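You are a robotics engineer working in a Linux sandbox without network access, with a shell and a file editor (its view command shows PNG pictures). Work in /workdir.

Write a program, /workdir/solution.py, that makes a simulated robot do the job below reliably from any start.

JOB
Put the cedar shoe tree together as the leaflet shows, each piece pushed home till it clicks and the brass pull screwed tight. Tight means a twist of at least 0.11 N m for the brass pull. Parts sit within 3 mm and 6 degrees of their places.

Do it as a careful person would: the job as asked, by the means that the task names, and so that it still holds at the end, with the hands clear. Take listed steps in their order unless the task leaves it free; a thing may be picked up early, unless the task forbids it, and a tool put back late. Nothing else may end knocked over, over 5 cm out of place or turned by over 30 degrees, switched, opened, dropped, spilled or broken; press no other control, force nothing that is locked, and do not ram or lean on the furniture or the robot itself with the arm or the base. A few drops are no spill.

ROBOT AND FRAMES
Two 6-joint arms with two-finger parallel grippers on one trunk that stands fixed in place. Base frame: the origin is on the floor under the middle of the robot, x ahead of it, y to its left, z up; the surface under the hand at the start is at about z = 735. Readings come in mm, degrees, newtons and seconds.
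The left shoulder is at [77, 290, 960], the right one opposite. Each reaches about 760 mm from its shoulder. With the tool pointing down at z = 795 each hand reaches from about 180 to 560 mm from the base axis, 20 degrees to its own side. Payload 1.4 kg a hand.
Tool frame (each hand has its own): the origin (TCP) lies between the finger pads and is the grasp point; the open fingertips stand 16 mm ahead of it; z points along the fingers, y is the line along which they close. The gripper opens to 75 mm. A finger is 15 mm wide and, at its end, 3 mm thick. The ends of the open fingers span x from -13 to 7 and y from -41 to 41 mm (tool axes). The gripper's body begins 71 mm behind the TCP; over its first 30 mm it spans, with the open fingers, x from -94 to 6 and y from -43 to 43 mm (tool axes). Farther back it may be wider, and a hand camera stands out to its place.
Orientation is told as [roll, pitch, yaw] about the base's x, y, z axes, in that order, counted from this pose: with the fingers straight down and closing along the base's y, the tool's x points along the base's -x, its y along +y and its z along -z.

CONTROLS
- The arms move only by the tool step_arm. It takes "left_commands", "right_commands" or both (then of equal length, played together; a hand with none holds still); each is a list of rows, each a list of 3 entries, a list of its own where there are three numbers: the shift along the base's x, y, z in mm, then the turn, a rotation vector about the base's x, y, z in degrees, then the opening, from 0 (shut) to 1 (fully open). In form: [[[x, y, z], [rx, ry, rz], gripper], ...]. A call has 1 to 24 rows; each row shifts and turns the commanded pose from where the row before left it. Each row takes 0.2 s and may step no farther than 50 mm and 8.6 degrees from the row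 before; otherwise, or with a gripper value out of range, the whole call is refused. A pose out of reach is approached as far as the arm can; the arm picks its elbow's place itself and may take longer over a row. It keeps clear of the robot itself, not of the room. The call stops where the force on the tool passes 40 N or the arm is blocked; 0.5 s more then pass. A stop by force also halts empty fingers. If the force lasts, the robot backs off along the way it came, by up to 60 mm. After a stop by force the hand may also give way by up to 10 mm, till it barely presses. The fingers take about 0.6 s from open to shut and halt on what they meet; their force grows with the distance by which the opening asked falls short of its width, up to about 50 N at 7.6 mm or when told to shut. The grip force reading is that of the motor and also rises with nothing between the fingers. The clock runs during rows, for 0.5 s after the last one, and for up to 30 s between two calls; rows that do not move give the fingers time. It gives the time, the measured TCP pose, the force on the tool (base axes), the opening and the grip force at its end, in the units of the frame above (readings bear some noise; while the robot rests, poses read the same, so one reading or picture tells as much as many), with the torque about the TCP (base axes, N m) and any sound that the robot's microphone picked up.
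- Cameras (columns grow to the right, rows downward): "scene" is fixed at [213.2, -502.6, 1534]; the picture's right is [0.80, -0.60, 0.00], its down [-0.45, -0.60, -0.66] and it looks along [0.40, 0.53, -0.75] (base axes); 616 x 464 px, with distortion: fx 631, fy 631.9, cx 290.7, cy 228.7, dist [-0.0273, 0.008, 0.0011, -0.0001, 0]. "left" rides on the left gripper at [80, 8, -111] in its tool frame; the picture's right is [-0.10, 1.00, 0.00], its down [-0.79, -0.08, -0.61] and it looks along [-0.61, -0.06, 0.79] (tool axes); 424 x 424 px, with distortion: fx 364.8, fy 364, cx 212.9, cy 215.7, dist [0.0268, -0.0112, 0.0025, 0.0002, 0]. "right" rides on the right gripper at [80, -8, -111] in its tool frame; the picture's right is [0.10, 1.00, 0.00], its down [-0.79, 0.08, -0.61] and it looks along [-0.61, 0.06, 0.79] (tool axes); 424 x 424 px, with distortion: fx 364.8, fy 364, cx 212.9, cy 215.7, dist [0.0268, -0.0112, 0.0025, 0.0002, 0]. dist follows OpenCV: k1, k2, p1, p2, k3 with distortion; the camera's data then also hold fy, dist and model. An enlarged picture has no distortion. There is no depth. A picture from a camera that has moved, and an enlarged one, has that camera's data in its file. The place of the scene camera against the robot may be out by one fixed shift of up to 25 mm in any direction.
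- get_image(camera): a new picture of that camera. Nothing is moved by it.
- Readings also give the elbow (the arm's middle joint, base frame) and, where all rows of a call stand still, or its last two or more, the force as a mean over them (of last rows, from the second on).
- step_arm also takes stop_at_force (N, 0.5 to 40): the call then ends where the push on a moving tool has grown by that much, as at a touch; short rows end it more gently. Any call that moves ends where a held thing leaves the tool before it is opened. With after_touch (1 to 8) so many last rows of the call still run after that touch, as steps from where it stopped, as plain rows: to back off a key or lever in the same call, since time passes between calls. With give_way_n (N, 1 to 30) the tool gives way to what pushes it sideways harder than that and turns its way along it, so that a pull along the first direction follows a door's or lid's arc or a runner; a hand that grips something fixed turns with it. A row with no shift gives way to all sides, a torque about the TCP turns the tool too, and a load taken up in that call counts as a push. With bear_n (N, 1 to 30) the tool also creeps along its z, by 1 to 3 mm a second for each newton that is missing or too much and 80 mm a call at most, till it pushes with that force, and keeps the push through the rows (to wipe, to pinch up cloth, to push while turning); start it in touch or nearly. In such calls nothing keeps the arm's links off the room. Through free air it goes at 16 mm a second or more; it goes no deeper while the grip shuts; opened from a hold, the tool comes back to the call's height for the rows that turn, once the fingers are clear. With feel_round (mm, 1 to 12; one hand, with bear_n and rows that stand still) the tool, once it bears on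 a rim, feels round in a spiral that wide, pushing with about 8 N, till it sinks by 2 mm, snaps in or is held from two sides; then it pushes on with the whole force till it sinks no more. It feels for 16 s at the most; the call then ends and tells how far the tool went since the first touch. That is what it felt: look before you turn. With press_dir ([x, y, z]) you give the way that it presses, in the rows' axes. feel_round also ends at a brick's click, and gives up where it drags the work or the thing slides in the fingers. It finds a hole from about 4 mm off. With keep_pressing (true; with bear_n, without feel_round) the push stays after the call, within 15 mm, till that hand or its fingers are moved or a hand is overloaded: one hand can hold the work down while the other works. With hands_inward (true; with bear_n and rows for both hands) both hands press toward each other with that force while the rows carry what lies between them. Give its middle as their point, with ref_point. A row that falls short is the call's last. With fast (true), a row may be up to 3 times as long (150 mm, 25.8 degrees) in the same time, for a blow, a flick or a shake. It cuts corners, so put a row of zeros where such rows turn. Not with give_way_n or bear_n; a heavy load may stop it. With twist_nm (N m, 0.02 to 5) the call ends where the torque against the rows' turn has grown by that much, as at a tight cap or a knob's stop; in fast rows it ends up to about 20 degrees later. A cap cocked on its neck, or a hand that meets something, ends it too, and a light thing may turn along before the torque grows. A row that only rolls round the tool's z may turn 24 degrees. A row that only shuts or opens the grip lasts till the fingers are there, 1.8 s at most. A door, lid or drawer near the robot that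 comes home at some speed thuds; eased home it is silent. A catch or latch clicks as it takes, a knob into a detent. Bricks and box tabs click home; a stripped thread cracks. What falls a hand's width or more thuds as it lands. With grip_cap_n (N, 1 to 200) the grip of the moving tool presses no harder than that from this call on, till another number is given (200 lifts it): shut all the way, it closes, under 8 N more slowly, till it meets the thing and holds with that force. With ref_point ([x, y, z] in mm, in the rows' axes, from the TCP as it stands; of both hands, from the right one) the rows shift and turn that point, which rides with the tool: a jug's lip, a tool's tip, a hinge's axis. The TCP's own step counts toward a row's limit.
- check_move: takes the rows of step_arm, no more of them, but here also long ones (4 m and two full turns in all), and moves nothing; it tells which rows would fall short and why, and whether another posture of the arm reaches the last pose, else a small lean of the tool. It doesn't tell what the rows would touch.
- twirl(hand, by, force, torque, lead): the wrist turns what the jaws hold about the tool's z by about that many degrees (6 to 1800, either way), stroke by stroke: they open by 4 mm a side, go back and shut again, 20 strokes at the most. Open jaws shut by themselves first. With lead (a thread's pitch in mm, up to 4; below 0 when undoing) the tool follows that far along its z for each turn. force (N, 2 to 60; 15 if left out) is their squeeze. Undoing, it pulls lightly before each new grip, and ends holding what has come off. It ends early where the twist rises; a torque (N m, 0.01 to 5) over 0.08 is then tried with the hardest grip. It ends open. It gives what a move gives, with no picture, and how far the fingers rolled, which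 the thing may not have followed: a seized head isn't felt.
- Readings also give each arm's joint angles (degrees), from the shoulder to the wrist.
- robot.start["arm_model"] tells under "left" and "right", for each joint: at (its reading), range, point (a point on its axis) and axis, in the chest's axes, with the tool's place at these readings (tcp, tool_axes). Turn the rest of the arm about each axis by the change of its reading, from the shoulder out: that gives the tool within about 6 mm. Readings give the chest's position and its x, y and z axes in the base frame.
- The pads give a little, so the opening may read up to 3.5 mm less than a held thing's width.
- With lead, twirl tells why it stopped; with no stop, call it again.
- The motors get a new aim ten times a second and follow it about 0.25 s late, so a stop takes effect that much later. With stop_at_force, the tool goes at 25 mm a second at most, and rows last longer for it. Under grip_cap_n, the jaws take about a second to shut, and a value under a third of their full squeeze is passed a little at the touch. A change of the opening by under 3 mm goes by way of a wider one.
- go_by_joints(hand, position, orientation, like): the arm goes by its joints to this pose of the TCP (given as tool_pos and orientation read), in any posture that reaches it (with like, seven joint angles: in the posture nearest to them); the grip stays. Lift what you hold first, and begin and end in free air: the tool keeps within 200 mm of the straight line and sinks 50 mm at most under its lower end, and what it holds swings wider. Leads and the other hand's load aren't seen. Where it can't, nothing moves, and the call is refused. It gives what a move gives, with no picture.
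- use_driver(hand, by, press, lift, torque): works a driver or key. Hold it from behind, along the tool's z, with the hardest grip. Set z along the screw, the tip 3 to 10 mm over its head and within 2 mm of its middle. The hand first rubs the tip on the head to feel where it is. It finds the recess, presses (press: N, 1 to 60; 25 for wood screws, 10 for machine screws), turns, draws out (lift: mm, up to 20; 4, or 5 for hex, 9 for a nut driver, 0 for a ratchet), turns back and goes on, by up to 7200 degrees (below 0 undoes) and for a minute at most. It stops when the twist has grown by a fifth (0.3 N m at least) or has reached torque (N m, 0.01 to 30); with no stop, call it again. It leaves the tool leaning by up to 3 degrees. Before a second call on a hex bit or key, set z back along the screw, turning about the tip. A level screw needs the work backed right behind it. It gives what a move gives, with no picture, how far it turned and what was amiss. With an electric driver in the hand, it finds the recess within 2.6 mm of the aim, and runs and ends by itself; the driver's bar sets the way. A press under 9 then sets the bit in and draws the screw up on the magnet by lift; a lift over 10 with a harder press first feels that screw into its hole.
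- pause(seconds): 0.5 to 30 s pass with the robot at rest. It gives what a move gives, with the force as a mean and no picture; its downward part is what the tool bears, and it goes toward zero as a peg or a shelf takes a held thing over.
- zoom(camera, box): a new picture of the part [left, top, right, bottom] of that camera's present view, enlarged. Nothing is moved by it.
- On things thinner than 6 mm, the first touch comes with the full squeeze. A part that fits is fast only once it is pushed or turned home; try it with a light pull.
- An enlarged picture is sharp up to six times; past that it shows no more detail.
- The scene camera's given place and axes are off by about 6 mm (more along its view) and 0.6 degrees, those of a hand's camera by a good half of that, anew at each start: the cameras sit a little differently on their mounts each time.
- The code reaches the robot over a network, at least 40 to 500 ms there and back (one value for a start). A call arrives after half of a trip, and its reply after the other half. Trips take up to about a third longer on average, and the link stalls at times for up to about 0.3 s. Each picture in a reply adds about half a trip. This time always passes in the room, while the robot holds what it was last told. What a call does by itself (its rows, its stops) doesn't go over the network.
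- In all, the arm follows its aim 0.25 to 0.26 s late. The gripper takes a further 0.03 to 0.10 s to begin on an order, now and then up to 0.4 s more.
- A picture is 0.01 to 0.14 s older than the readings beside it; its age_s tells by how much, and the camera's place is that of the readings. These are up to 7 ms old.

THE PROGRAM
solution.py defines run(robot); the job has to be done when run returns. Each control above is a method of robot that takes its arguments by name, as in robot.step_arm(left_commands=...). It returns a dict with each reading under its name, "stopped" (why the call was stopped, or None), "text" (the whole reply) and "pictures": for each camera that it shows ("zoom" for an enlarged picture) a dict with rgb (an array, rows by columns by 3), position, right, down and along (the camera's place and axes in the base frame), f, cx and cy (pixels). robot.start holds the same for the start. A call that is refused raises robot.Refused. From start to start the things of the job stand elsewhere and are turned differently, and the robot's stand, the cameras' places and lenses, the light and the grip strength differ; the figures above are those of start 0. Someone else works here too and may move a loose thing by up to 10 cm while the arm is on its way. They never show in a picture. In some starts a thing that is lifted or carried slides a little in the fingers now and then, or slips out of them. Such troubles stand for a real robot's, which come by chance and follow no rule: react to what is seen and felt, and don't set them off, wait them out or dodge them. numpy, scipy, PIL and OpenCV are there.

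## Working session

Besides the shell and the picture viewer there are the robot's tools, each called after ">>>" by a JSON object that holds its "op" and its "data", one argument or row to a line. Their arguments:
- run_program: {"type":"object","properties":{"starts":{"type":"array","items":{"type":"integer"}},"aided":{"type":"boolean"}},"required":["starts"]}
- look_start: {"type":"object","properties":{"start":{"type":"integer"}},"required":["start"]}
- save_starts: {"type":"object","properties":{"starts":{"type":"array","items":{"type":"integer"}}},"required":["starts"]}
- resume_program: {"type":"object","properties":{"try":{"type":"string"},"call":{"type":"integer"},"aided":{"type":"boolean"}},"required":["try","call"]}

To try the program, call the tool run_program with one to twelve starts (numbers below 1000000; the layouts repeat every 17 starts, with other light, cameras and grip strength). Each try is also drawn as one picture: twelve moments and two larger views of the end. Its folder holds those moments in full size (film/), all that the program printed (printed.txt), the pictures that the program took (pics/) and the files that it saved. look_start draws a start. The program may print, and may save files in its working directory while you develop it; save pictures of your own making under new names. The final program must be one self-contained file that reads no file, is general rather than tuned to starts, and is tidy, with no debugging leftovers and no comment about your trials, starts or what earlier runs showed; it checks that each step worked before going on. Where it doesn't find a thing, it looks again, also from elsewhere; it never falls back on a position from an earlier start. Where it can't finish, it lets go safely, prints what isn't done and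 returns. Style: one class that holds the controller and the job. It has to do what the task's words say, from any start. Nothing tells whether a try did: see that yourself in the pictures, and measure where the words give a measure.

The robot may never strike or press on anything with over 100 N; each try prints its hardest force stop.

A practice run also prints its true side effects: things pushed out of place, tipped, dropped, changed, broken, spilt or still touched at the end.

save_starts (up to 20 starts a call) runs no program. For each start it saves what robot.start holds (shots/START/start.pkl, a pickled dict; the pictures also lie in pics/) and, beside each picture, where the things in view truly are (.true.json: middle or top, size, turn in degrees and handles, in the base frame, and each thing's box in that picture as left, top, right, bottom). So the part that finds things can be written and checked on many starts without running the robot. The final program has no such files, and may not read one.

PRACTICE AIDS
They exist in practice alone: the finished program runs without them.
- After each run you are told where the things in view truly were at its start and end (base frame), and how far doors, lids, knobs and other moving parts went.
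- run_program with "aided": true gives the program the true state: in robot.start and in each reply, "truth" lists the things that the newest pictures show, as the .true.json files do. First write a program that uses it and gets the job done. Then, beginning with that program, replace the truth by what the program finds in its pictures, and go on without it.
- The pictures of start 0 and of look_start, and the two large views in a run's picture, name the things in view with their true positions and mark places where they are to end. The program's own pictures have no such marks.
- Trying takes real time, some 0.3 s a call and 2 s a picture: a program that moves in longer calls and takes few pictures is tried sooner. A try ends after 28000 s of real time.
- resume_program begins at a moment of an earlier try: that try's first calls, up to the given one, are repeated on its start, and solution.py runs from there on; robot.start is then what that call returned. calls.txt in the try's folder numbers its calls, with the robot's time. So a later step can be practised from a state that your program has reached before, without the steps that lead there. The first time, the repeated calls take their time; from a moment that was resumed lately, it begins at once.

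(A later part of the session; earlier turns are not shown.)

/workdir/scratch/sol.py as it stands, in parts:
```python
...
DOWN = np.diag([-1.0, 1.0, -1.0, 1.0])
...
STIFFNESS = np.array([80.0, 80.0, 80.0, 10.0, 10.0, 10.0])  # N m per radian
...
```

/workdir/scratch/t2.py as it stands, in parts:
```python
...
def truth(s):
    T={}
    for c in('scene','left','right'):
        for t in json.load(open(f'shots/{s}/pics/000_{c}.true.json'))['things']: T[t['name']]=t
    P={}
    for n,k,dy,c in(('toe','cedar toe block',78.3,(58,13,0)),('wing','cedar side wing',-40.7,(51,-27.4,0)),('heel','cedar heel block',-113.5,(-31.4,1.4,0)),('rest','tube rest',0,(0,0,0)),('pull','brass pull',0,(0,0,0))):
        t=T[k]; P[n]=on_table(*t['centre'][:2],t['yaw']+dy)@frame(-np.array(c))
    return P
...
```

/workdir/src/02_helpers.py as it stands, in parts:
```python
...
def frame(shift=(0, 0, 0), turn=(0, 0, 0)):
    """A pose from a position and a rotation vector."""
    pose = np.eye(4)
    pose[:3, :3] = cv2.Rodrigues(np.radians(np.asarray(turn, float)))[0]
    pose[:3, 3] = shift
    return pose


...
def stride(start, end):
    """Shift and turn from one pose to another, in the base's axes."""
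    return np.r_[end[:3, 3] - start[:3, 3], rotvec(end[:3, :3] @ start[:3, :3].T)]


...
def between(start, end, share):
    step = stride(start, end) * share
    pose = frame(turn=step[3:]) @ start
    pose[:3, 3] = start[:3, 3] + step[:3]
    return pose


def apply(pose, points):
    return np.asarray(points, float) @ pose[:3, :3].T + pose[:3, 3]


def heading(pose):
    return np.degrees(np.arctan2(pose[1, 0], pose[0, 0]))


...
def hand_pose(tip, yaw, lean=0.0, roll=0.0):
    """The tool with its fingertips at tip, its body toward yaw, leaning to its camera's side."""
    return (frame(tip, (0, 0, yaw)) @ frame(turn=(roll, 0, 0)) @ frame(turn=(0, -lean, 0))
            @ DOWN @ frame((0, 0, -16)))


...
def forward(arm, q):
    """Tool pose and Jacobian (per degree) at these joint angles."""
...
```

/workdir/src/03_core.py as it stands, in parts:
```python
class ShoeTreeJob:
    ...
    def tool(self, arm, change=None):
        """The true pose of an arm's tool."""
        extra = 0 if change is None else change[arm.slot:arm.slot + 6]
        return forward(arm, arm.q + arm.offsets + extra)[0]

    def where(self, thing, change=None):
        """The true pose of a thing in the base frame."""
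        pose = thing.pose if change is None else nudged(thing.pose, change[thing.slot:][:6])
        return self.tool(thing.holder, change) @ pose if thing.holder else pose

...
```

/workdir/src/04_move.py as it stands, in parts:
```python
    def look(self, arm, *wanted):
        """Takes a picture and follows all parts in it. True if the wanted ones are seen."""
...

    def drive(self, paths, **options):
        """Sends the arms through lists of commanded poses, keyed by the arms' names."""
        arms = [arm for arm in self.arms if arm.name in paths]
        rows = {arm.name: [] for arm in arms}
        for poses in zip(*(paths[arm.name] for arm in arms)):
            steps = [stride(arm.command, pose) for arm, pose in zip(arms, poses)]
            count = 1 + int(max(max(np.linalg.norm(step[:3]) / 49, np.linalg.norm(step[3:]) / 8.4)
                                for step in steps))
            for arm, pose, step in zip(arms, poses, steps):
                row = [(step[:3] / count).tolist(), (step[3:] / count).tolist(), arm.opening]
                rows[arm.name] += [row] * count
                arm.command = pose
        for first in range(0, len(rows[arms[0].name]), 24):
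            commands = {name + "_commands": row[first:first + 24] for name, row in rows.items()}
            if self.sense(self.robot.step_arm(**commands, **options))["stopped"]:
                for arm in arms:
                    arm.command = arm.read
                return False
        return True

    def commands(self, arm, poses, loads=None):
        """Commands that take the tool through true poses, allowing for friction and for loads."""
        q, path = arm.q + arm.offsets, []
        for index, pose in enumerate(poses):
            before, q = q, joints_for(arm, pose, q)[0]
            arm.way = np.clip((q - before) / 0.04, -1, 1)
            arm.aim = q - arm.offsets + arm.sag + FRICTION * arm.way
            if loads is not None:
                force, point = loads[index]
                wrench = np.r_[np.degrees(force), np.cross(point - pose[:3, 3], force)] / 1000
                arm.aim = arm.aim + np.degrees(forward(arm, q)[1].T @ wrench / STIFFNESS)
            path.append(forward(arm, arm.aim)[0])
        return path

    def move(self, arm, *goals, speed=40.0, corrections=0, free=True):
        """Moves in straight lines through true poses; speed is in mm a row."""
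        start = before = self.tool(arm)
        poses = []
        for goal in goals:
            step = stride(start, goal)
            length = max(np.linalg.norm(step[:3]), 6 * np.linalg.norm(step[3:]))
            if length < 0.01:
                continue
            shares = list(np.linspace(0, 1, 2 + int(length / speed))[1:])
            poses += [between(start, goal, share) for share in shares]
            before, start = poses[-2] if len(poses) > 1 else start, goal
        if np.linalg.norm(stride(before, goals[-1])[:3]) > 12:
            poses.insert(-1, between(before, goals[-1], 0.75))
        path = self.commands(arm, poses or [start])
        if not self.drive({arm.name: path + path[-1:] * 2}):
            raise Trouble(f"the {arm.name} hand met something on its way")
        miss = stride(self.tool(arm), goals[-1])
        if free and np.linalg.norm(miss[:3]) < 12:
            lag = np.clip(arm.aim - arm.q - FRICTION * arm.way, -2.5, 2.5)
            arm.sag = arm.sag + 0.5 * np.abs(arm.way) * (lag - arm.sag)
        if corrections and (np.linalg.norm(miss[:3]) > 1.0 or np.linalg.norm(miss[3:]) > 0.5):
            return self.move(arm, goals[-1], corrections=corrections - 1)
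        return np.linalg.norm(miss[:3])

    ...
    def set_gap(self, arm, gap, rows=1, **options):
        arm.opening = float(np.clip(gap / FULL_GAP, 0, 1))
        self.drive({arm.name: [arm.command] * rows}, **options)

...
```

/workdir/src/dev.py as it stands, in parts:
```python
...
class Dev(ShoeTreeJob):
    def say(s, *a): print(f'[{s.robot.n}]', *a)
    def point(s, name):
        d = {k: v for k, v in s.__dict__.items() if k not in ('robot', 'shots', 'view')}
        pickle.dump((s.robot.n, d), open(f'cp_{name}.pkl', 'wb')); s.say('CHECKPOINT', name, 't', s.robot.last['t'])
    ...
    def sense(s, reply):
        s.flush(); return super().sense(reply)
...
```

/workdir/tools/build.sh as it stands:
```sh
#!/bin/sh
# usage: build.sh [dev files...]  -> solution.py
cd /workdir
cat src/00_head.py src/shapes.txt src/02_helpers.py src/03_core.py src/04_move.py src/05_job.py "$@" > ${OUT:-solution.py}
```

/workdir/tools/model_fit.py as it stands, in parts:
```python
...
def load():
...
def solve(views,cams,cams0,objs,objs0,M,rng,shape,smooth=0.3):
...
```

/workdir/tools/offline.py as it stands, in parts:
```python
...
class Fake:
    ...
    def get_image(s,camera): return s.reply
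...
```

```bash
cd /workdir; cat > scratch/t12.py <<'E'
__import__('sys').path.insert(0,'tools')
from offline import *
np.set_printoptions(precision=2)
L=pickle.load(open('runs/022_start2/log.pkl','rb'))
n,d=pickle.load(open('runs/021_start2/cp_on.pkl','rb'))
print([o for n_,k,o in L if n_=='step_arm'][0]['text'][:1500])
for dig in (None,(1,1),(2,2),(1,2)):
    C=d['left'].command.copy(); out=[]
    for name,kw,o in L[:92]:
        if name!='step_arm': continue
        for s,r,g in kw['left_commands']:
            if dig: s,r=np.round(s,dig[0]),np.round(r,dig[1])
            C[:3,:3]=frame(turn=r)[:3,:3]@C[:3,:3]; C[:3,3]+=s
        P=frame(o['left_tool_pos'],Rotation.from_euler('xyz',o['left_orientation'],degrees=True).as_rotvec(degrees=True))@DOWN
        if o['left_finger_gap']>30 and o['left_orientation'][2]>0: out.append(stride(C,P))
    print(dig); print(np.array(out)[::2])
print([len(kw['left_commands']) for n_,kw,o in L if n_=='step_arm'][:20])
print(np.array([np.r_[r[0],r[1]] for r in L[3][1]['left_commands']]))
E
python3 scratch/t12.py
```

```text
t: 372.1
left_tool_pos: [315.8, 52.7, 815.2]
left_orientation: [-3.0, -4.1, -29.2]
left_force: [1.4, -0.5, 2.1]
left_mean force: [0.59, -0.77, 2.3]
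left_ft_torque: [0.03, 0.01, 0.06]
left_finger_gap: 23.9
left_grip_force: 14.1
left_joint angles: [41.5, 32.1, 0.0, 101.6, 41.7, 87.9, 12.3]
left_elbow: [180.0, 194.1, 1184.1]
right_tool_pos: [367.5, -118.8, 771.7]
right_orientation: [-3.8, -36.4, 106.9]
right_force: [0.0, -0.8, 9.5]
right_mean force: [0.26, -0.03, 10.26]
right_ft_torque: [-0.01, 0.09, -0.03]
right_finger_gap: 26.9
right_grip_force: 2.5
right_joint angles: [20.5, 30.4, 0.0, 119.9, 22.5, 54.0, -82.8]
right_elbow: [203.9, -246.1, 1188.0]
left joints allow a turn about the tool's z of: [130.0, -110.0]
chest position: [0.1, 0.0, 959.9]
chest axes: [[1.0, 0.0, 0.0001], [0.0, 1.0, 0.0], [-0.0001, 0.0, 1.0]]
None
[[-2.04 -0.35 -0.8   0.13  0.21 -0.22]
 [-2.06  0.45 -1.92  0.27  0.51 -0.31]
 [-2.06  1.25 -1.52  0.21  0.43 -0.21]
 [-1.56 -0.25 -1.82  0.29  0.37 -0.51]
 [-0.76 -1.25 -2.02  0.35  0.44 -0.61]
 [-0.63 -0.81 -1.9   0.23  0.37 -0.5 ]
 [-1.43 -0.31 -1.8   0.23  0.37 -0.4 ]
 [-0.73 -1.11 -2.7   0.23  0.37 -0.9 ]
 [-0.43  0.19 -0.5   0.15  0.43 -0.6 ]
 [-0.19 -1.73 -0.14  0.27  0.55 -0.81]
 [ 0.31 -1.83  0.96  0.48  0.5  -0.82]
 [ 0.96 -1.2   0.46  0.36  0.61 -0.94]
 [-0.84 -2.2   1.06  0.29  0.53 -1.03]
 [ 0.76 -1.   -0.74  0.57  0.56 -0.74]
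 [ 1.26 -0.7  -0.04  0.57  0.55 -0.94]]
(1, 1)
[[-2.16 -0.21 -0.62 -0.    0.57 -0.04]
 [-2.16  0.79 -1.72 -0.14  0.41 -0.27]
 [-2.16  1.79 -1.12 -0.42 -0.16 -0.18]
 [-1.66  0.49 -1.22 -0.55 -0.72 -0.5 ]
 [-0.86 -0.31 -1.22 -0.71 -1.13 -0.62]
 [-1.16  0.29 -1.22 -0.81 -1.47 -0.65]
 [-2.36  0.89 -1.32 -0.81 -1.85 -0.69]
 [-2.06  0.19 -2.42 -0.81 -2.2  -1.22]
 [-2.06  1.59 -0.42 -0.94 -2.56 -0.96]
 [-1.96 -0.01 -0.52 -1.1  -2.75 -1.3 ]
 [-1.36  0.49 -0.42 -1.35 -3.44 -1.39]
 [-0.66  1.39 -1.32 -1.82 -3.87 -1.66]
 [-2.56  0.19 -0.62 -1.88 -4.32 -1.78]
 [-1.06  1.29 -2.32 -1.59 -4.65 -1.63]
 [-0.66  1.49 -1.52 -1.6  -5.   -1.97]]
(2, 2)
[[-2.03 -0.36 -0.79  0.13  0.23 -0.21]
 [-2.06  0.43 -1.89  0.25  0.51 -0.29]
 [-2.07  1.23 -1.49  0.19  0.42 -0.17]
 [-1.58 -0.27 -1.79  0.27  0.34 -0.45]
 [-0.79 -1.27 -1.99  0.33  0.4  -0.54]
 [-0.63 -0.83 -1.82  0.21  0.29 -0.38]
 [-1.41 -0.34 -1.68  0.21  0.28 -0.22]
 [-0.69 -1.14 -2.55  0.22  0.26 -0.65]
 [-0.38  0.16 -0.32  0.15  0.31 -0.29]
 [-0.14 -1.78  0.06  0.26  0.41 -0.45]
 [ 0.34 -1.92  1.2   0.49  0.31 -0.35]
 [ 0.97 -1.3   0.73  0.36  0.37 -0.41]
 [-0.84 -2.29  1.33  0.28  0.28 -0.49]
 [ 0.76 -1.08 -0.46  0.55  0.28 -0.18]
 [ 1.26 -0.77  0.25  0.54  0.26 -0.37]]
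(1, 2)
[[-2.16 -0.21 -0.62  0.13  0.23 -0.21]
 [-2.16  0.79 -1.72  0.25  0.51 -0.29]
 [-2.16  1.79 -1.12  0.19  0.42 -0.17]
 [-1.66  0.49 -1.22  0.27  0.34 -0.45]
 [-0.86 -0.31 -1.22  0.33  0.4  -0.54]
 [-1.16  0.29 -1.22  0.21  0.29 -0.38]
 [-2.36  0.89 -1.32  0.21  0.28 -0.22]
 [-2.06  0.19 -2.42  0.22  0.26 -0.65]
 [-2.06  1.59 -0.42  0.15  0.31 -0.29]
 [-1.96 -0.01 -0.52  0.26  0.41 -0.45]
 [-1.36  0.49 -0.42  0.49  0.31 -0.35]
 [-0.66  1.39 -1.32  0.36  0.37 -0.41]
 [-2.56  0.19 -0.62  0.28  0.28 -0.49]
 [-1.06  1.29 -2.32  0.55  0.28 -0.18]
 [-0.66  1.49 -1.52  0.54  0.26 -0.37]]
[1, 14, 1, 24, 1, 1, 24, 1, 24, 1, 1, 24, 1, 1, 24, 1, 1, 24, 1, 1]
[[ 0.47  0.71 -2.7   0.14  0.53  4.17]
 [ 0.47  0.71 -2.7   0.14  0.53  4.17]
 [ 0.45  0.22  0.02  0.05  0.39  7.61]
 [ 0.16 -0.07 -0.01 -0.06  0.49  7.6 ]
 [ 0.2  -0.06  0.03 -0.07  0.48  7.6 ]
 [ 0.23 -0.05  0.07 -0.07  0.48  7.6 ]
 [ 0.26 -0.04  0.11 -0.08  0.47  7.6 ]
 [ 0.28 -0.02  0.14 -0.09  0.47  7.6 ]
 [ 0.3  -0.01  0.18 -0.09  0.47  7.6 ]
 [ 0.46 -0.12  0.18 -0.13  0.43  7.6 ]
 [ 0.4  -0.03  2.49 -0.51  0.08  7.6 ]
 [ 0.34  0.05  0.26 -0.17  0.51  7.6 ]
 [ 0.34  0.06  0.28 -0.17  0.51  7.6 ]
 [ 0.33  0.08  0.3  -0.18  0.51  7.6 ]
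 [ 0.32  0.09  0.32 -0.19  0.51  7.6 ]
 [ 0.31  0.11  0.33 -0.2   0.51  7.6 ]
 [ 0.29  0.12  0.33 -0.21  0.51  7.6 ]
 [ 0.27  0.13  0.34 -0.21  0.52  7.6 ]
 [ 0.24  0.13  0.34 -0.22  0.52  7.6 ]
 [ 0.2   0.14  0.33 -0.23  0.53  7.6 ]
 [ 0.17  0.13  0.32 -0.23  0.53  7.6 ]
 [ 0.13  0.13  0.31 -0.24  0.54  7.6 ]
 [ 0.    0.    0.    0.    0.    0.  ]
 [ 0.    0.    0.    0.    0.    0.  ]]
```

```bash
cd /workdir; python3 - <<'E'
p='src/04_move.py'; s=open(p).read()
old=s[s.index("    def drive(self"):s.index("    def commands(self")]
new='''    def drive(self, arm, path, **options):
        """Sends an arm through commanded poses. Gives the reason if it was stopped."""
        rows = []
        for pose in path:
            start, step = arm.command, stride(arm.command, pose)
            count = 1 + int(max(np.linalg.norm(step[:3]) / 49, np.linalg.norm(step[3:]) / 8.4))
            for share in np.arange(1, count + 1) / count:
                step = stride(arm.command, between(start, pose, share))
                shift, turn = step[:3].round(1), step[3:].round(2)
                rows.append([shift.tolist(), turn.tolist(), arm.opening])
                spot = arm.command[:3, 3] + shift
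                arm.command = frame(turn=turn) @ arm.command
                arm.command[:3, 3] = spot
        for first in range(0, len(rows), 24):
            commands = {arm.name + "_commands": rows[first:first + 24]}
            stopped = self.sense(self.robot.step_arm(**commands, **options))["stopped"]
            if stopped:
                arm.command = arm.read
                return stopped
        return None

'''
s=s.replace(old,new)
s=s.replace("if not self.drive({arm.name: path + path[-1:] * 2}):","if self.drive(arm, path + path[-1:] * 2):")
s=s.replace("self.drive({arm.name: [arm.command] * rows}, **options)","self.drive(arm, [arm.command] * rows, **options)")
open(p,'w').write(s)
E
cat > src/x13.py <<'E'
RESUME='/workdir/runs/022_start2/cp_k12.pkl'
def experiment(j):
    np.set_printoptions(precision=2)
    R,L=j.right,j.left
    n,d=pickle.load(open('/workdir/runs/021_start2/cp_on.pkl','rb')); C=d['left'].command.copy()
    for name,kw,o in pickle.load(open('/workdir/runs/022_start2/log.pkl','rb'))[:333-262]:
        if name=='step_arm':
            for s,r,g in kw['left_commands']:
                C[:3,:3]=frame(turn=np.round(r,2))[:3,:3]@C[:3,:3]; C[:3,3]+=np.round(s,1)
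    j.say(stride(L.command,C)); L.command=C
    seat=frame((-68,-2.2,0)); t=j.pull
    def grip(yaw,z): return hand_pose(apply(j.where(j.toe)@seat,(-22,0,z)),yaw)
    def report(goal):
        r=j.robot.last; lag=L.aim-L.q
        J=forward(L,L.q)[1]; w=np.linalg.solve((J*np.array([[57.3/1000]]*3+[[1]]*3)).T,np.radians(lag)*STIFFNESS)
        j.say('yaw',round(heading(j.tool(L)@DOWN),1),'miss',stride(goal,j.tool(L)),'T',r['left_ft_torque'][2],'F',r.get('left_mean force'),'lag6',round(lag[5],2),'gap',L.gap,r['left_grip_force'])
    def turn(a,b,z,press,step=8,**kw):
        yaws=np.linspace(a,b,2+int(abs(a-b)/step))[1:]
        poses=[grip(y,z) for y in yaws]; n=len(poses)
        path=j.commands(L,poses,[(np.array([0,0,-press*max(0,min(1,(i+1)/2,(n-1-i)/2))]),p[:3,3]) for i,p in enumerate(poses)])
        s=j.drive(L,path+path[-1:]*2,**kw); report(poses[-1]); return s
    j.move(L,grip(50,58),corrections=2)
    for k in range(6):
        j.set_gap(L,0,grip_cap_n=12)
        if turn(50,-110,58,0,twist_nm=0.08): break
        j.set_gap(L,33); turn(-110,50,58,0); j.look(L,j.toe); j.say(j.robot.truth['brass pull'])
    j.set_gap(L,33); turn(heading(j.tool(L)@DOWN),20,58,0); j.look(L,j.toe); j.say(j.robot.truth['brass pull']); j.point('seated')
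    j.set_gap(L,0,grip_cap_n=45)
    for y in range(20,-70,-3):
        turn(y,y-3,58,0)
        if y%15==5: j.robot.get_image(camera='left'); j.say(j.robot.truth['brass pull'],j.robot.truth['cedar heel block']['centre'])
        if 'crack' in j.robot.last['text']: break
E
tools/build.sh src/dev.py src/x13.py
```

```text
(no output)
```

>>> {"op": "resume_program", "data": {
  "try": "022_start2",
  "call": 333,
  "aided": true
}}

```text
start 2: the program ran to its end; ended at 613 s after 45 calls; force stops 0; side effects: wt toe is still touched; wt knob is still touched; picture: runs/023_start2/film.png
truly, at the start (base frame, mm): cedar toe block middle [549.0, -249.0, 761.0], turned -168.0 degrees; cedar side wing middle [442.0, -255.0, 759.0], turned -78.0 degrees; brass tube middle [459.0, -73.0, 753.0], turned -170.0 degrees; brass tube middle [498.0, -65.0, 753.0], turned -170.0 degrees; cedar heel block middle [518.0, 44.0, 760.0], turned 18.0 degrees; brass pull middle [443.0, -459.0, 749.0], turned -68.0 degrees; pivot pin middle [430.0, 128.0, 759.0], turned 180.0 degrees; last pin middle [430.0, 180.0, 773.0], turned 180.0 degrees; pin block middle [430.0, 180.0, 749.0], turned -90.0 degrees; pivot pin middle [430.0, 232.0, 759.0], turned 180.0 degrees; tube rest middle [479.0, -69.0, 744.0], turned -80.0 degrees; knurled nut middle [505.0, 175.0, 744.0], turned 180.0 degrees; tie bar middle [567.0, 175.0, 740.0], turned -88.0 degrees; shoe tree leaflet middle [690.0, -186.0, 868.0], turned -91.0 degrees
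truly, at the end (base frame, mm): cedar toe block middle [369.0, -82.0, 761.0], turned -159.0 degrees; cedar side wing middle [327.0, -79.0, 759.0], turned -164.0 degrees; brass tube middle [350.0, 12.0, 771.0], turned 5.0 degrees; cedar heel block middle [340.0, 76.0, 760.0], turned -168.0 degrees; brass pull middle [341.0, 68.0, 800.0], turned -22.0 degrees; pivot pin middle [427.0, 132.0, 759.0], turned 178.0 degrees; tube rest middle [479.0, -69.0, 744.0], turned -80.0 degrees; last pin middle [429.0, 184.0, 773.0], turned 178.0 degrees; pin block middle [429.0, 184.0, 749.0], turned -93.0 degrees; pivot pin middle [432.0, 236.0, 759.0], turned 177.0 degrees; knurled nut middle [505.0, 175.0, 744.0], turned 180.0 degrees; height ring middle [505.0, 235.0, 741.0], turned 180.0 degrees; tie bar middle [567.0, 175.0, 740.0], turned -88.0 degrees; shoe tree leaflet middle [690.0, -186.0, 868.0], turned -91.0 degrees
0.1  -1.88  2.96] T 0.39 F [0.11, 2.34, 0.6] lag6 -2.63 gap 23.4 41.2
[359] yaw -19.0 miss [ 9.71  0.25  0.72  0.25 -2.03  2.97] T 0.41 F [0.77, 2.11, 0.57] lag6 -2.7 gap 23.5 41.4
[360] yaw -22.1 miss [ 9.45  0.63  0.73  0.27 -2.15  2.87] T 0.39 F [0.56, 2.39, 0.58] lag6 -2.63 gap 23.5 41.7
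[361] yaw -25.6 miss [ 9.1   0.91  0.78  0.35 -2.08  2.38] T 0.35 F [-0.03, 3.04, 0.14] lag6 -2.19 gap 23.5 41.5
[362] {'name': 'brass pull', 'centre': [340.0, 69.0, 800.0], 'size': [25.0, 25.0, 29.0], 'yaw': -22.0, 'tilt': 0, 'foot_top_z': [785.0, 814.0]} [339.0, 76.0, 760.0]
[363] yaw -29.1 miss [ 9.03  1.47  0.71  0.34 -1.98  1.89] T 0.35 F [-0.67, 2.69, 0.58] lag6 -1.66 gap 23.6 41.7
[364] yaw -31.5 miss [ 8.7   1.55  0.72  0.54 -2.07  2.5 ] T 0.4 F [0.68, 2.58, 0.65] lag6 -2.31 gap 23.6 42.2
[365] yaw -34.2 miss [ 8.55  2.01  0.85  0.69 -2.02  2.81] T 0.46 F [-0.45, 3.27, 0.34] lag6 -2.58 gap 23.6 42.1
[366] yaw -37.3 miss [ 9.49  2.17  1.04  0.77 -2.19  2.72] T 0.47 F [2.51, 1.27, 0.56] lag6 -2.46 gap 23.6 42.5
[367] yaw -40.6 miss [10.23  1.85  1.17  0.61 -2.3   2.43] T 0.35 F [2.35, 0.42, 0.35] lag6 -2.14 gap 23.6 42.8
[368] {'name': 'brass pull', 'centre': [341.0, 69.0, 800.0], 'size': [25.0, 25.0, 29.0], 'yaw': -22.0, 'tilt': 0, 'foot_top_z': [785.0, 814.0]} [340.0, 76.0, 760.0]
[369] yaw -43.8 miss [10.26  2.02  1.2   0.42 -2.4   2.25] T 0.34 F [2.53, 0.45, -0.02] lag6 -1.92 gap 23.6 42.4
[370] yaw -47.2 miss [ 9.86  2.62  0.98  0.79 -2.39  1.85] T 0.31 F [1.31, 2.06, 1.4] lag6 -1.66 gap 23.6 42.0
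[371] yaw -49.9 miss [10.19  2.58  1.12  0.69 -2.33  2.16] T 0.41 F [0.98, 2.07, 0.02] lag6 -1.86 gap 23.6 42.3
[372] yaw -52.4 miss [11.34  2.43  1.59  0.85 -2.46  2.57] T 0.4 F [2.7, 0.4, -0.01] lag6 -2.21 gap 23.5 41.6
[373] yaw -55.1 miss [11.87  2.39  1.5   0.71 -2.55  2.88] T 0.39 F [1.55, 1.51, 0.1] lag6 -2.41 gap 23.6 42.0
[374] {'name': 'brass pull', 'centre': [342.0, 68.0, 800.0], 'size': [25.0, 25.0, 29.0], 'yaw': -22.0, 'tilt': 0, 'foot_top_z': [785.0, 815.0]} [341.0, 76.0, 760.0]
[375] yaw -58.4 miss [12.13  1.99  1.51  0.58 -2.68  2.6 ] T 0.37 F [2.57, 1.05, -0.07] lag6 -2.18 gap 23.6 41.5
[376] yaw -62.0 miss [12.22  1.69  1.56  0.64 -2.8   2.01] T 0.32 F [2.68, 0.13, -0.08] lag6 -1.72 gap 23.5 42.0
[377] yaw -65.2 miss [12.58  1.17  1.69  0.57 -2.67  1.82] T 0.33 F [3.52, -0.52, 0.49] lag6 -1.51 gap 23.5 41.7
[378] yaw -67.8 miss [12.53  0.56  1.54  0.32 -2.88  2.24] T 0.36 F [4.62, -1.15, 0.79] lag6 -1.94 gap 23.5 41.5
[378] CHECKPOINT end t 612.5
```

```bash
cd /workdir; grep -v "gap left [03]* ->" runs/023_start2/printed.txt | cut -c1-230
```

```text
[333] [ 1.57 -2.62  1.89 -0.01  0.21 -0.52]
[336] move left to [311.61  69.3  809.  ] miss [ 0.3   0.06 -0.37  0.03  0.24  0.12]
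  [338] step_arm: stopped in row 22 (left hand): the torque grew by the amount asked; the commanded pose is now the measured one stopped in row 22 (left hand): the torque grew by the amount asked; the commanded pose is now the mea
[338] yaw -108.9 miss [-1.37  1.41  1.78  0.27  0.25  1.09] T 0.0 F None lag6 -1.4 gap 23.8 14.4
[340] yaw 19.5 miss [ 1.35 -0.18  0.49  0.19  0.12 -0.46] T 0.0 F [0.21, -0.15, -0.48] lag6 0.53 gap 32.8 0.1
[341] track left toe block: True q=[0.72, 0.71] shown=0.43 n=463 [-0.47 -0.52 -0.36  0.27  0.13 -0.  ] vs truth [-9.78  7.11  0.  ] 
[341] {'name': 'brass pull', 'centre': [325.0, 68.0, 800.0], 'size': [25.0, 25.0, 29.0], 'yaw': 1.0, 'tilt': 0, 'foot_top_z': [785.0, 814.0]}
[341] CHECKPOINT seated t 573.9
[343] yaw 17.5 miss [ 2.02 -0.51  0.87  0.09 -0.23  0.45] T 0.11 F [0.44, 0.34, 0.0] lag6 -0.75 gap 23.4 40.7
[344] {'name': 'brass pull', 'centre': [326.0, 68.0, 800.0], 'size': [25.0, 25.0, 29.0], 'yaw': -1.0, 'tilt': 1, 'foot_top_z': [785.0, 815.0]} [325.0, 75.0, 760.0]
[345] yaw 14.7 miss [ 3.19 -0.93  0.6   0.01 -0.04  0.65] T 0.12 F [-1.29, 1.91, -0.04] lag6 -0.8 gap 23.4 40.9
[346] yaw 11.6 miss [ 3.21 -0.8   0.79 -0.09 -0.26  0.64] T 0.11 F [1.71, -0.72, 0.42] lag6 -0.79 gap 23.4 40.8
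[347] yaw 9.0 miss [ 2.94 -0.75  0.67  0.15 -0.16  1.03] T 0.21 F [0.02, 1.59, 0.18] lag6 -1.22 gap 23.4 40.8
[348] yaw 6.0 miss [ 4.03 -0.84  0.88  0.09 -0.26  1.02] T 0.17 F [1.36, 0.25, -0.13] lag6 -1.13 gap 23.4 40.8
[349] yaw 2.8 miss [ 4.29 -0.98  1.49  0.22 -0.67  0.8 ] T 0.2 F [0.53, 1.17, 0.13] lag6 -1.07 gap 23.4 40.8
[350] {'name': 'brass pull', 'centre': [329.0, 68.0, 800.0], 'size': [25.0, 25.0, 29.0], 'yaw': -15.0, 'tilt': 1, 'foot_top_z': [786.0, 815.0]} [328.0, 75.0, 761.0]
[351] yaw 0.4 miss [ 5.28 -0.96  0.86  0.12 -0.82  1.39] T 0.23 F [-0.32, 1.99, 1.03] lag6 -1.51 gap 23.4 41.4
[352] yaw -1.6 miss [ 6.96 -1.26  0.51  0.03 -0.89  2.39] T 0.35 F [0.25, 1.88, 1.16] lag6 -2.28 gap 23.4 41.4
[353] yaw -4.5 miss [ 8.09 -1.1   0.88  0.14 -1.44  2.47] T 0.37 F [2.61, -0.38, 0.4] lag6 -2.4 gap 23.4 40.8
[354] yaw -7.1 miss [ 8.8  -1.07  0.86  0.06 -1.59  2.86] T 0.48 F [2.24, 0.83, 1.19] lag6 -2.69 gap 23.4 40.5
[355] yaw -9.8 miss [ 9.9  -0.84  0.72 -0.06 -1.82  3.16] T 0.49 F [0.83, 0.66, 1.0] lag6 -2.84 gap 23.4 41.1
[356] {'name': 'brass pull', 'centre': [337.0, 68.0, 800.0], 'size': [25.0, 25.0, 29.0], 'yaw': -21.0, 'tilt': 0, 'foot_top_z': [785.0, 814.0]} [336.0, 76.0, 760.0]
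[357] yaw -12.6 miss [10.51 -0.3   0.82  0.   -2.01  3.46] T 0.48 F [1.39, 1.23, 0.72] lag6 -3.05 gap 23.3 40.4
[358] yaw -16.0 miss [ 9.86 -0.02  0.79  0.1  -1.88  2.96] T 0.39 F [0.11, 2.34, 0.6] lag6 -2.63 gap 23.4 41.2
[359] yaw -19.0 miss [ 9.71  0.25  0.72  0.25 -2.03  2.97] T 0.41 F [0.77, 2.11, 0.57] lag6 -2.7 gap 23.5 41.4
[360] yaw -22.1 miss [ 9.45  0.63  0.73  0.27 -2.15  2.87] T 0.39 F [0.56, 2.39, 0.58] lag6 -2.63 gap 23.5 41.7
[361] yaw -25.6 miss [ 9.1   0.91  0.78  0.35 -2.08  2.38] T 0.35 F [-0.03, 3.04, 0.14] lag6 -2.19 gap 23.5 41.5
[362] {'name': 'brass pull', 'centre': [340.0, 69.0, 800.0], 'size': [25.0, 25.0, 29.0], 'yaw': -22.0, 'tilt': 0, 'foot_top_z': [785.0, 814.0]} [339.0, 76.0, 760.0]
[363] yaw -29.1 miss [ 9.03  1.47  0.71  0.34 -1.98  1.89] T 0.35 F [-0.67, 2.69, 0.58] lag6 -1.66 gap 23.6 41.7
[364] yaw -31.5 miss [ 8.7   1.55  0.72  0.54 -2.07  2.5 ] T 0.4 F [0.68, 2.58, 0.65] lag6 -2.31 gap 23.6 42.2
[365] yaw -34.2 miss [ 8.55  2.01  0.85  0.69 -2.02  2.81] T 0.46 F [-0.45, 3.27, 0.34] lag6 -2.58 gap 23.6 42.1
[366] yaw -37.3 miss [ 9.49  2.17  1.04  0.77 -2.19  2.72] T 0.47 F [2.51, 1.27, 0.56] lag6 -2.46 gap 23.6 42.5
[367] yaw -40.6 miss [10.23  1.85  1.17  0.61 -2.3   2.43] T 0.35 F [2.35, 0.42, 0.35] lag6 -2.14 gap 23.6 42.8
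[368] {'name': 'brass pull', 'centre': [341.0, 69.0, 800.0], 'size': [25.0, 25.0, 29.0], 'yaw': -22.0, 'tilt': 0, 'foot_top_z': [785.0, 814.0]} [340.0, 76.0, 760.0]
[369] yaw -43.8 miss [10.26  2.02  1.2   0.42 -2.4   2.25] T 0.34 F [2.53, 0.45, -0.02] lag6 -1.92 gap 23.6 42.4
[370] yaw -47.2 miss [ 9.86  2.62  0.98  0.79 -2.39  1.85] T 0.31 F [1.31, 2.06, 1.4] lag6 -1.66 gap 23.6 42.0
[371] yaw -49.9 miss [10.19  2.58  1.12  0.69 -2.33  2.16] T 0.41 F [0.98, 2.07, 0.02] lag6 -1.86 gap 23.6 42.3
[372] yaw -52.4 miss [11.34  2.43  1.59  0.85 -2.46  2.57] T 0.4 F [2.7, 0.4, -0.01] lag6 -2.21 gap 23.5 41.6
[373] yaw -55.1 miss [11.87  2.39  1.5   0.71 -2.55  2.88] T 0.39 F [1.55, 1.51, 0.1] lag6 -2.41 gap 23.6 42.0
[374] {'name': 'brass pull', 'centre': [342.0, 68.0, 800.0], 'size': [25.0, 25.0, 29.0], 'yaw': -22.0, 'tilt': 0, 'foot_top_z': [785.0, 815.0]} [341.0, 76.0, 760.0]
[375] yaw -58.4 miss [12.13  1.99  1.51  0.58 -2.68  2.6 ] T 0.37 F [2.57, 1.05, -0.07] lag6 -2.18 gap 23.6 41.5
[376] yaw -62.0 miss [12.22  1.69  1.56  0.64 -2.8   2.01] T 0.32 F [2.68, 0.13, -0.08] lag6 -1.72 gap 23.5 42.0
[377] yaw -65.2 miss [12.58  1.17  1.69  0.57 -2.67  1.82] T 0.33 F [3.52, -0.52, 0.49] lag6 -1.51 gap 23.5 41.7
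[378] yaw -67.8 miss [12.53  0.56  1.54  0.32 -2.88  2.24] T 0.36 F [4.62, -1.15, 0.79] lag6 -1.94 gap 23.5 41.5
[378] CHECKPOINT end t 612.5
```

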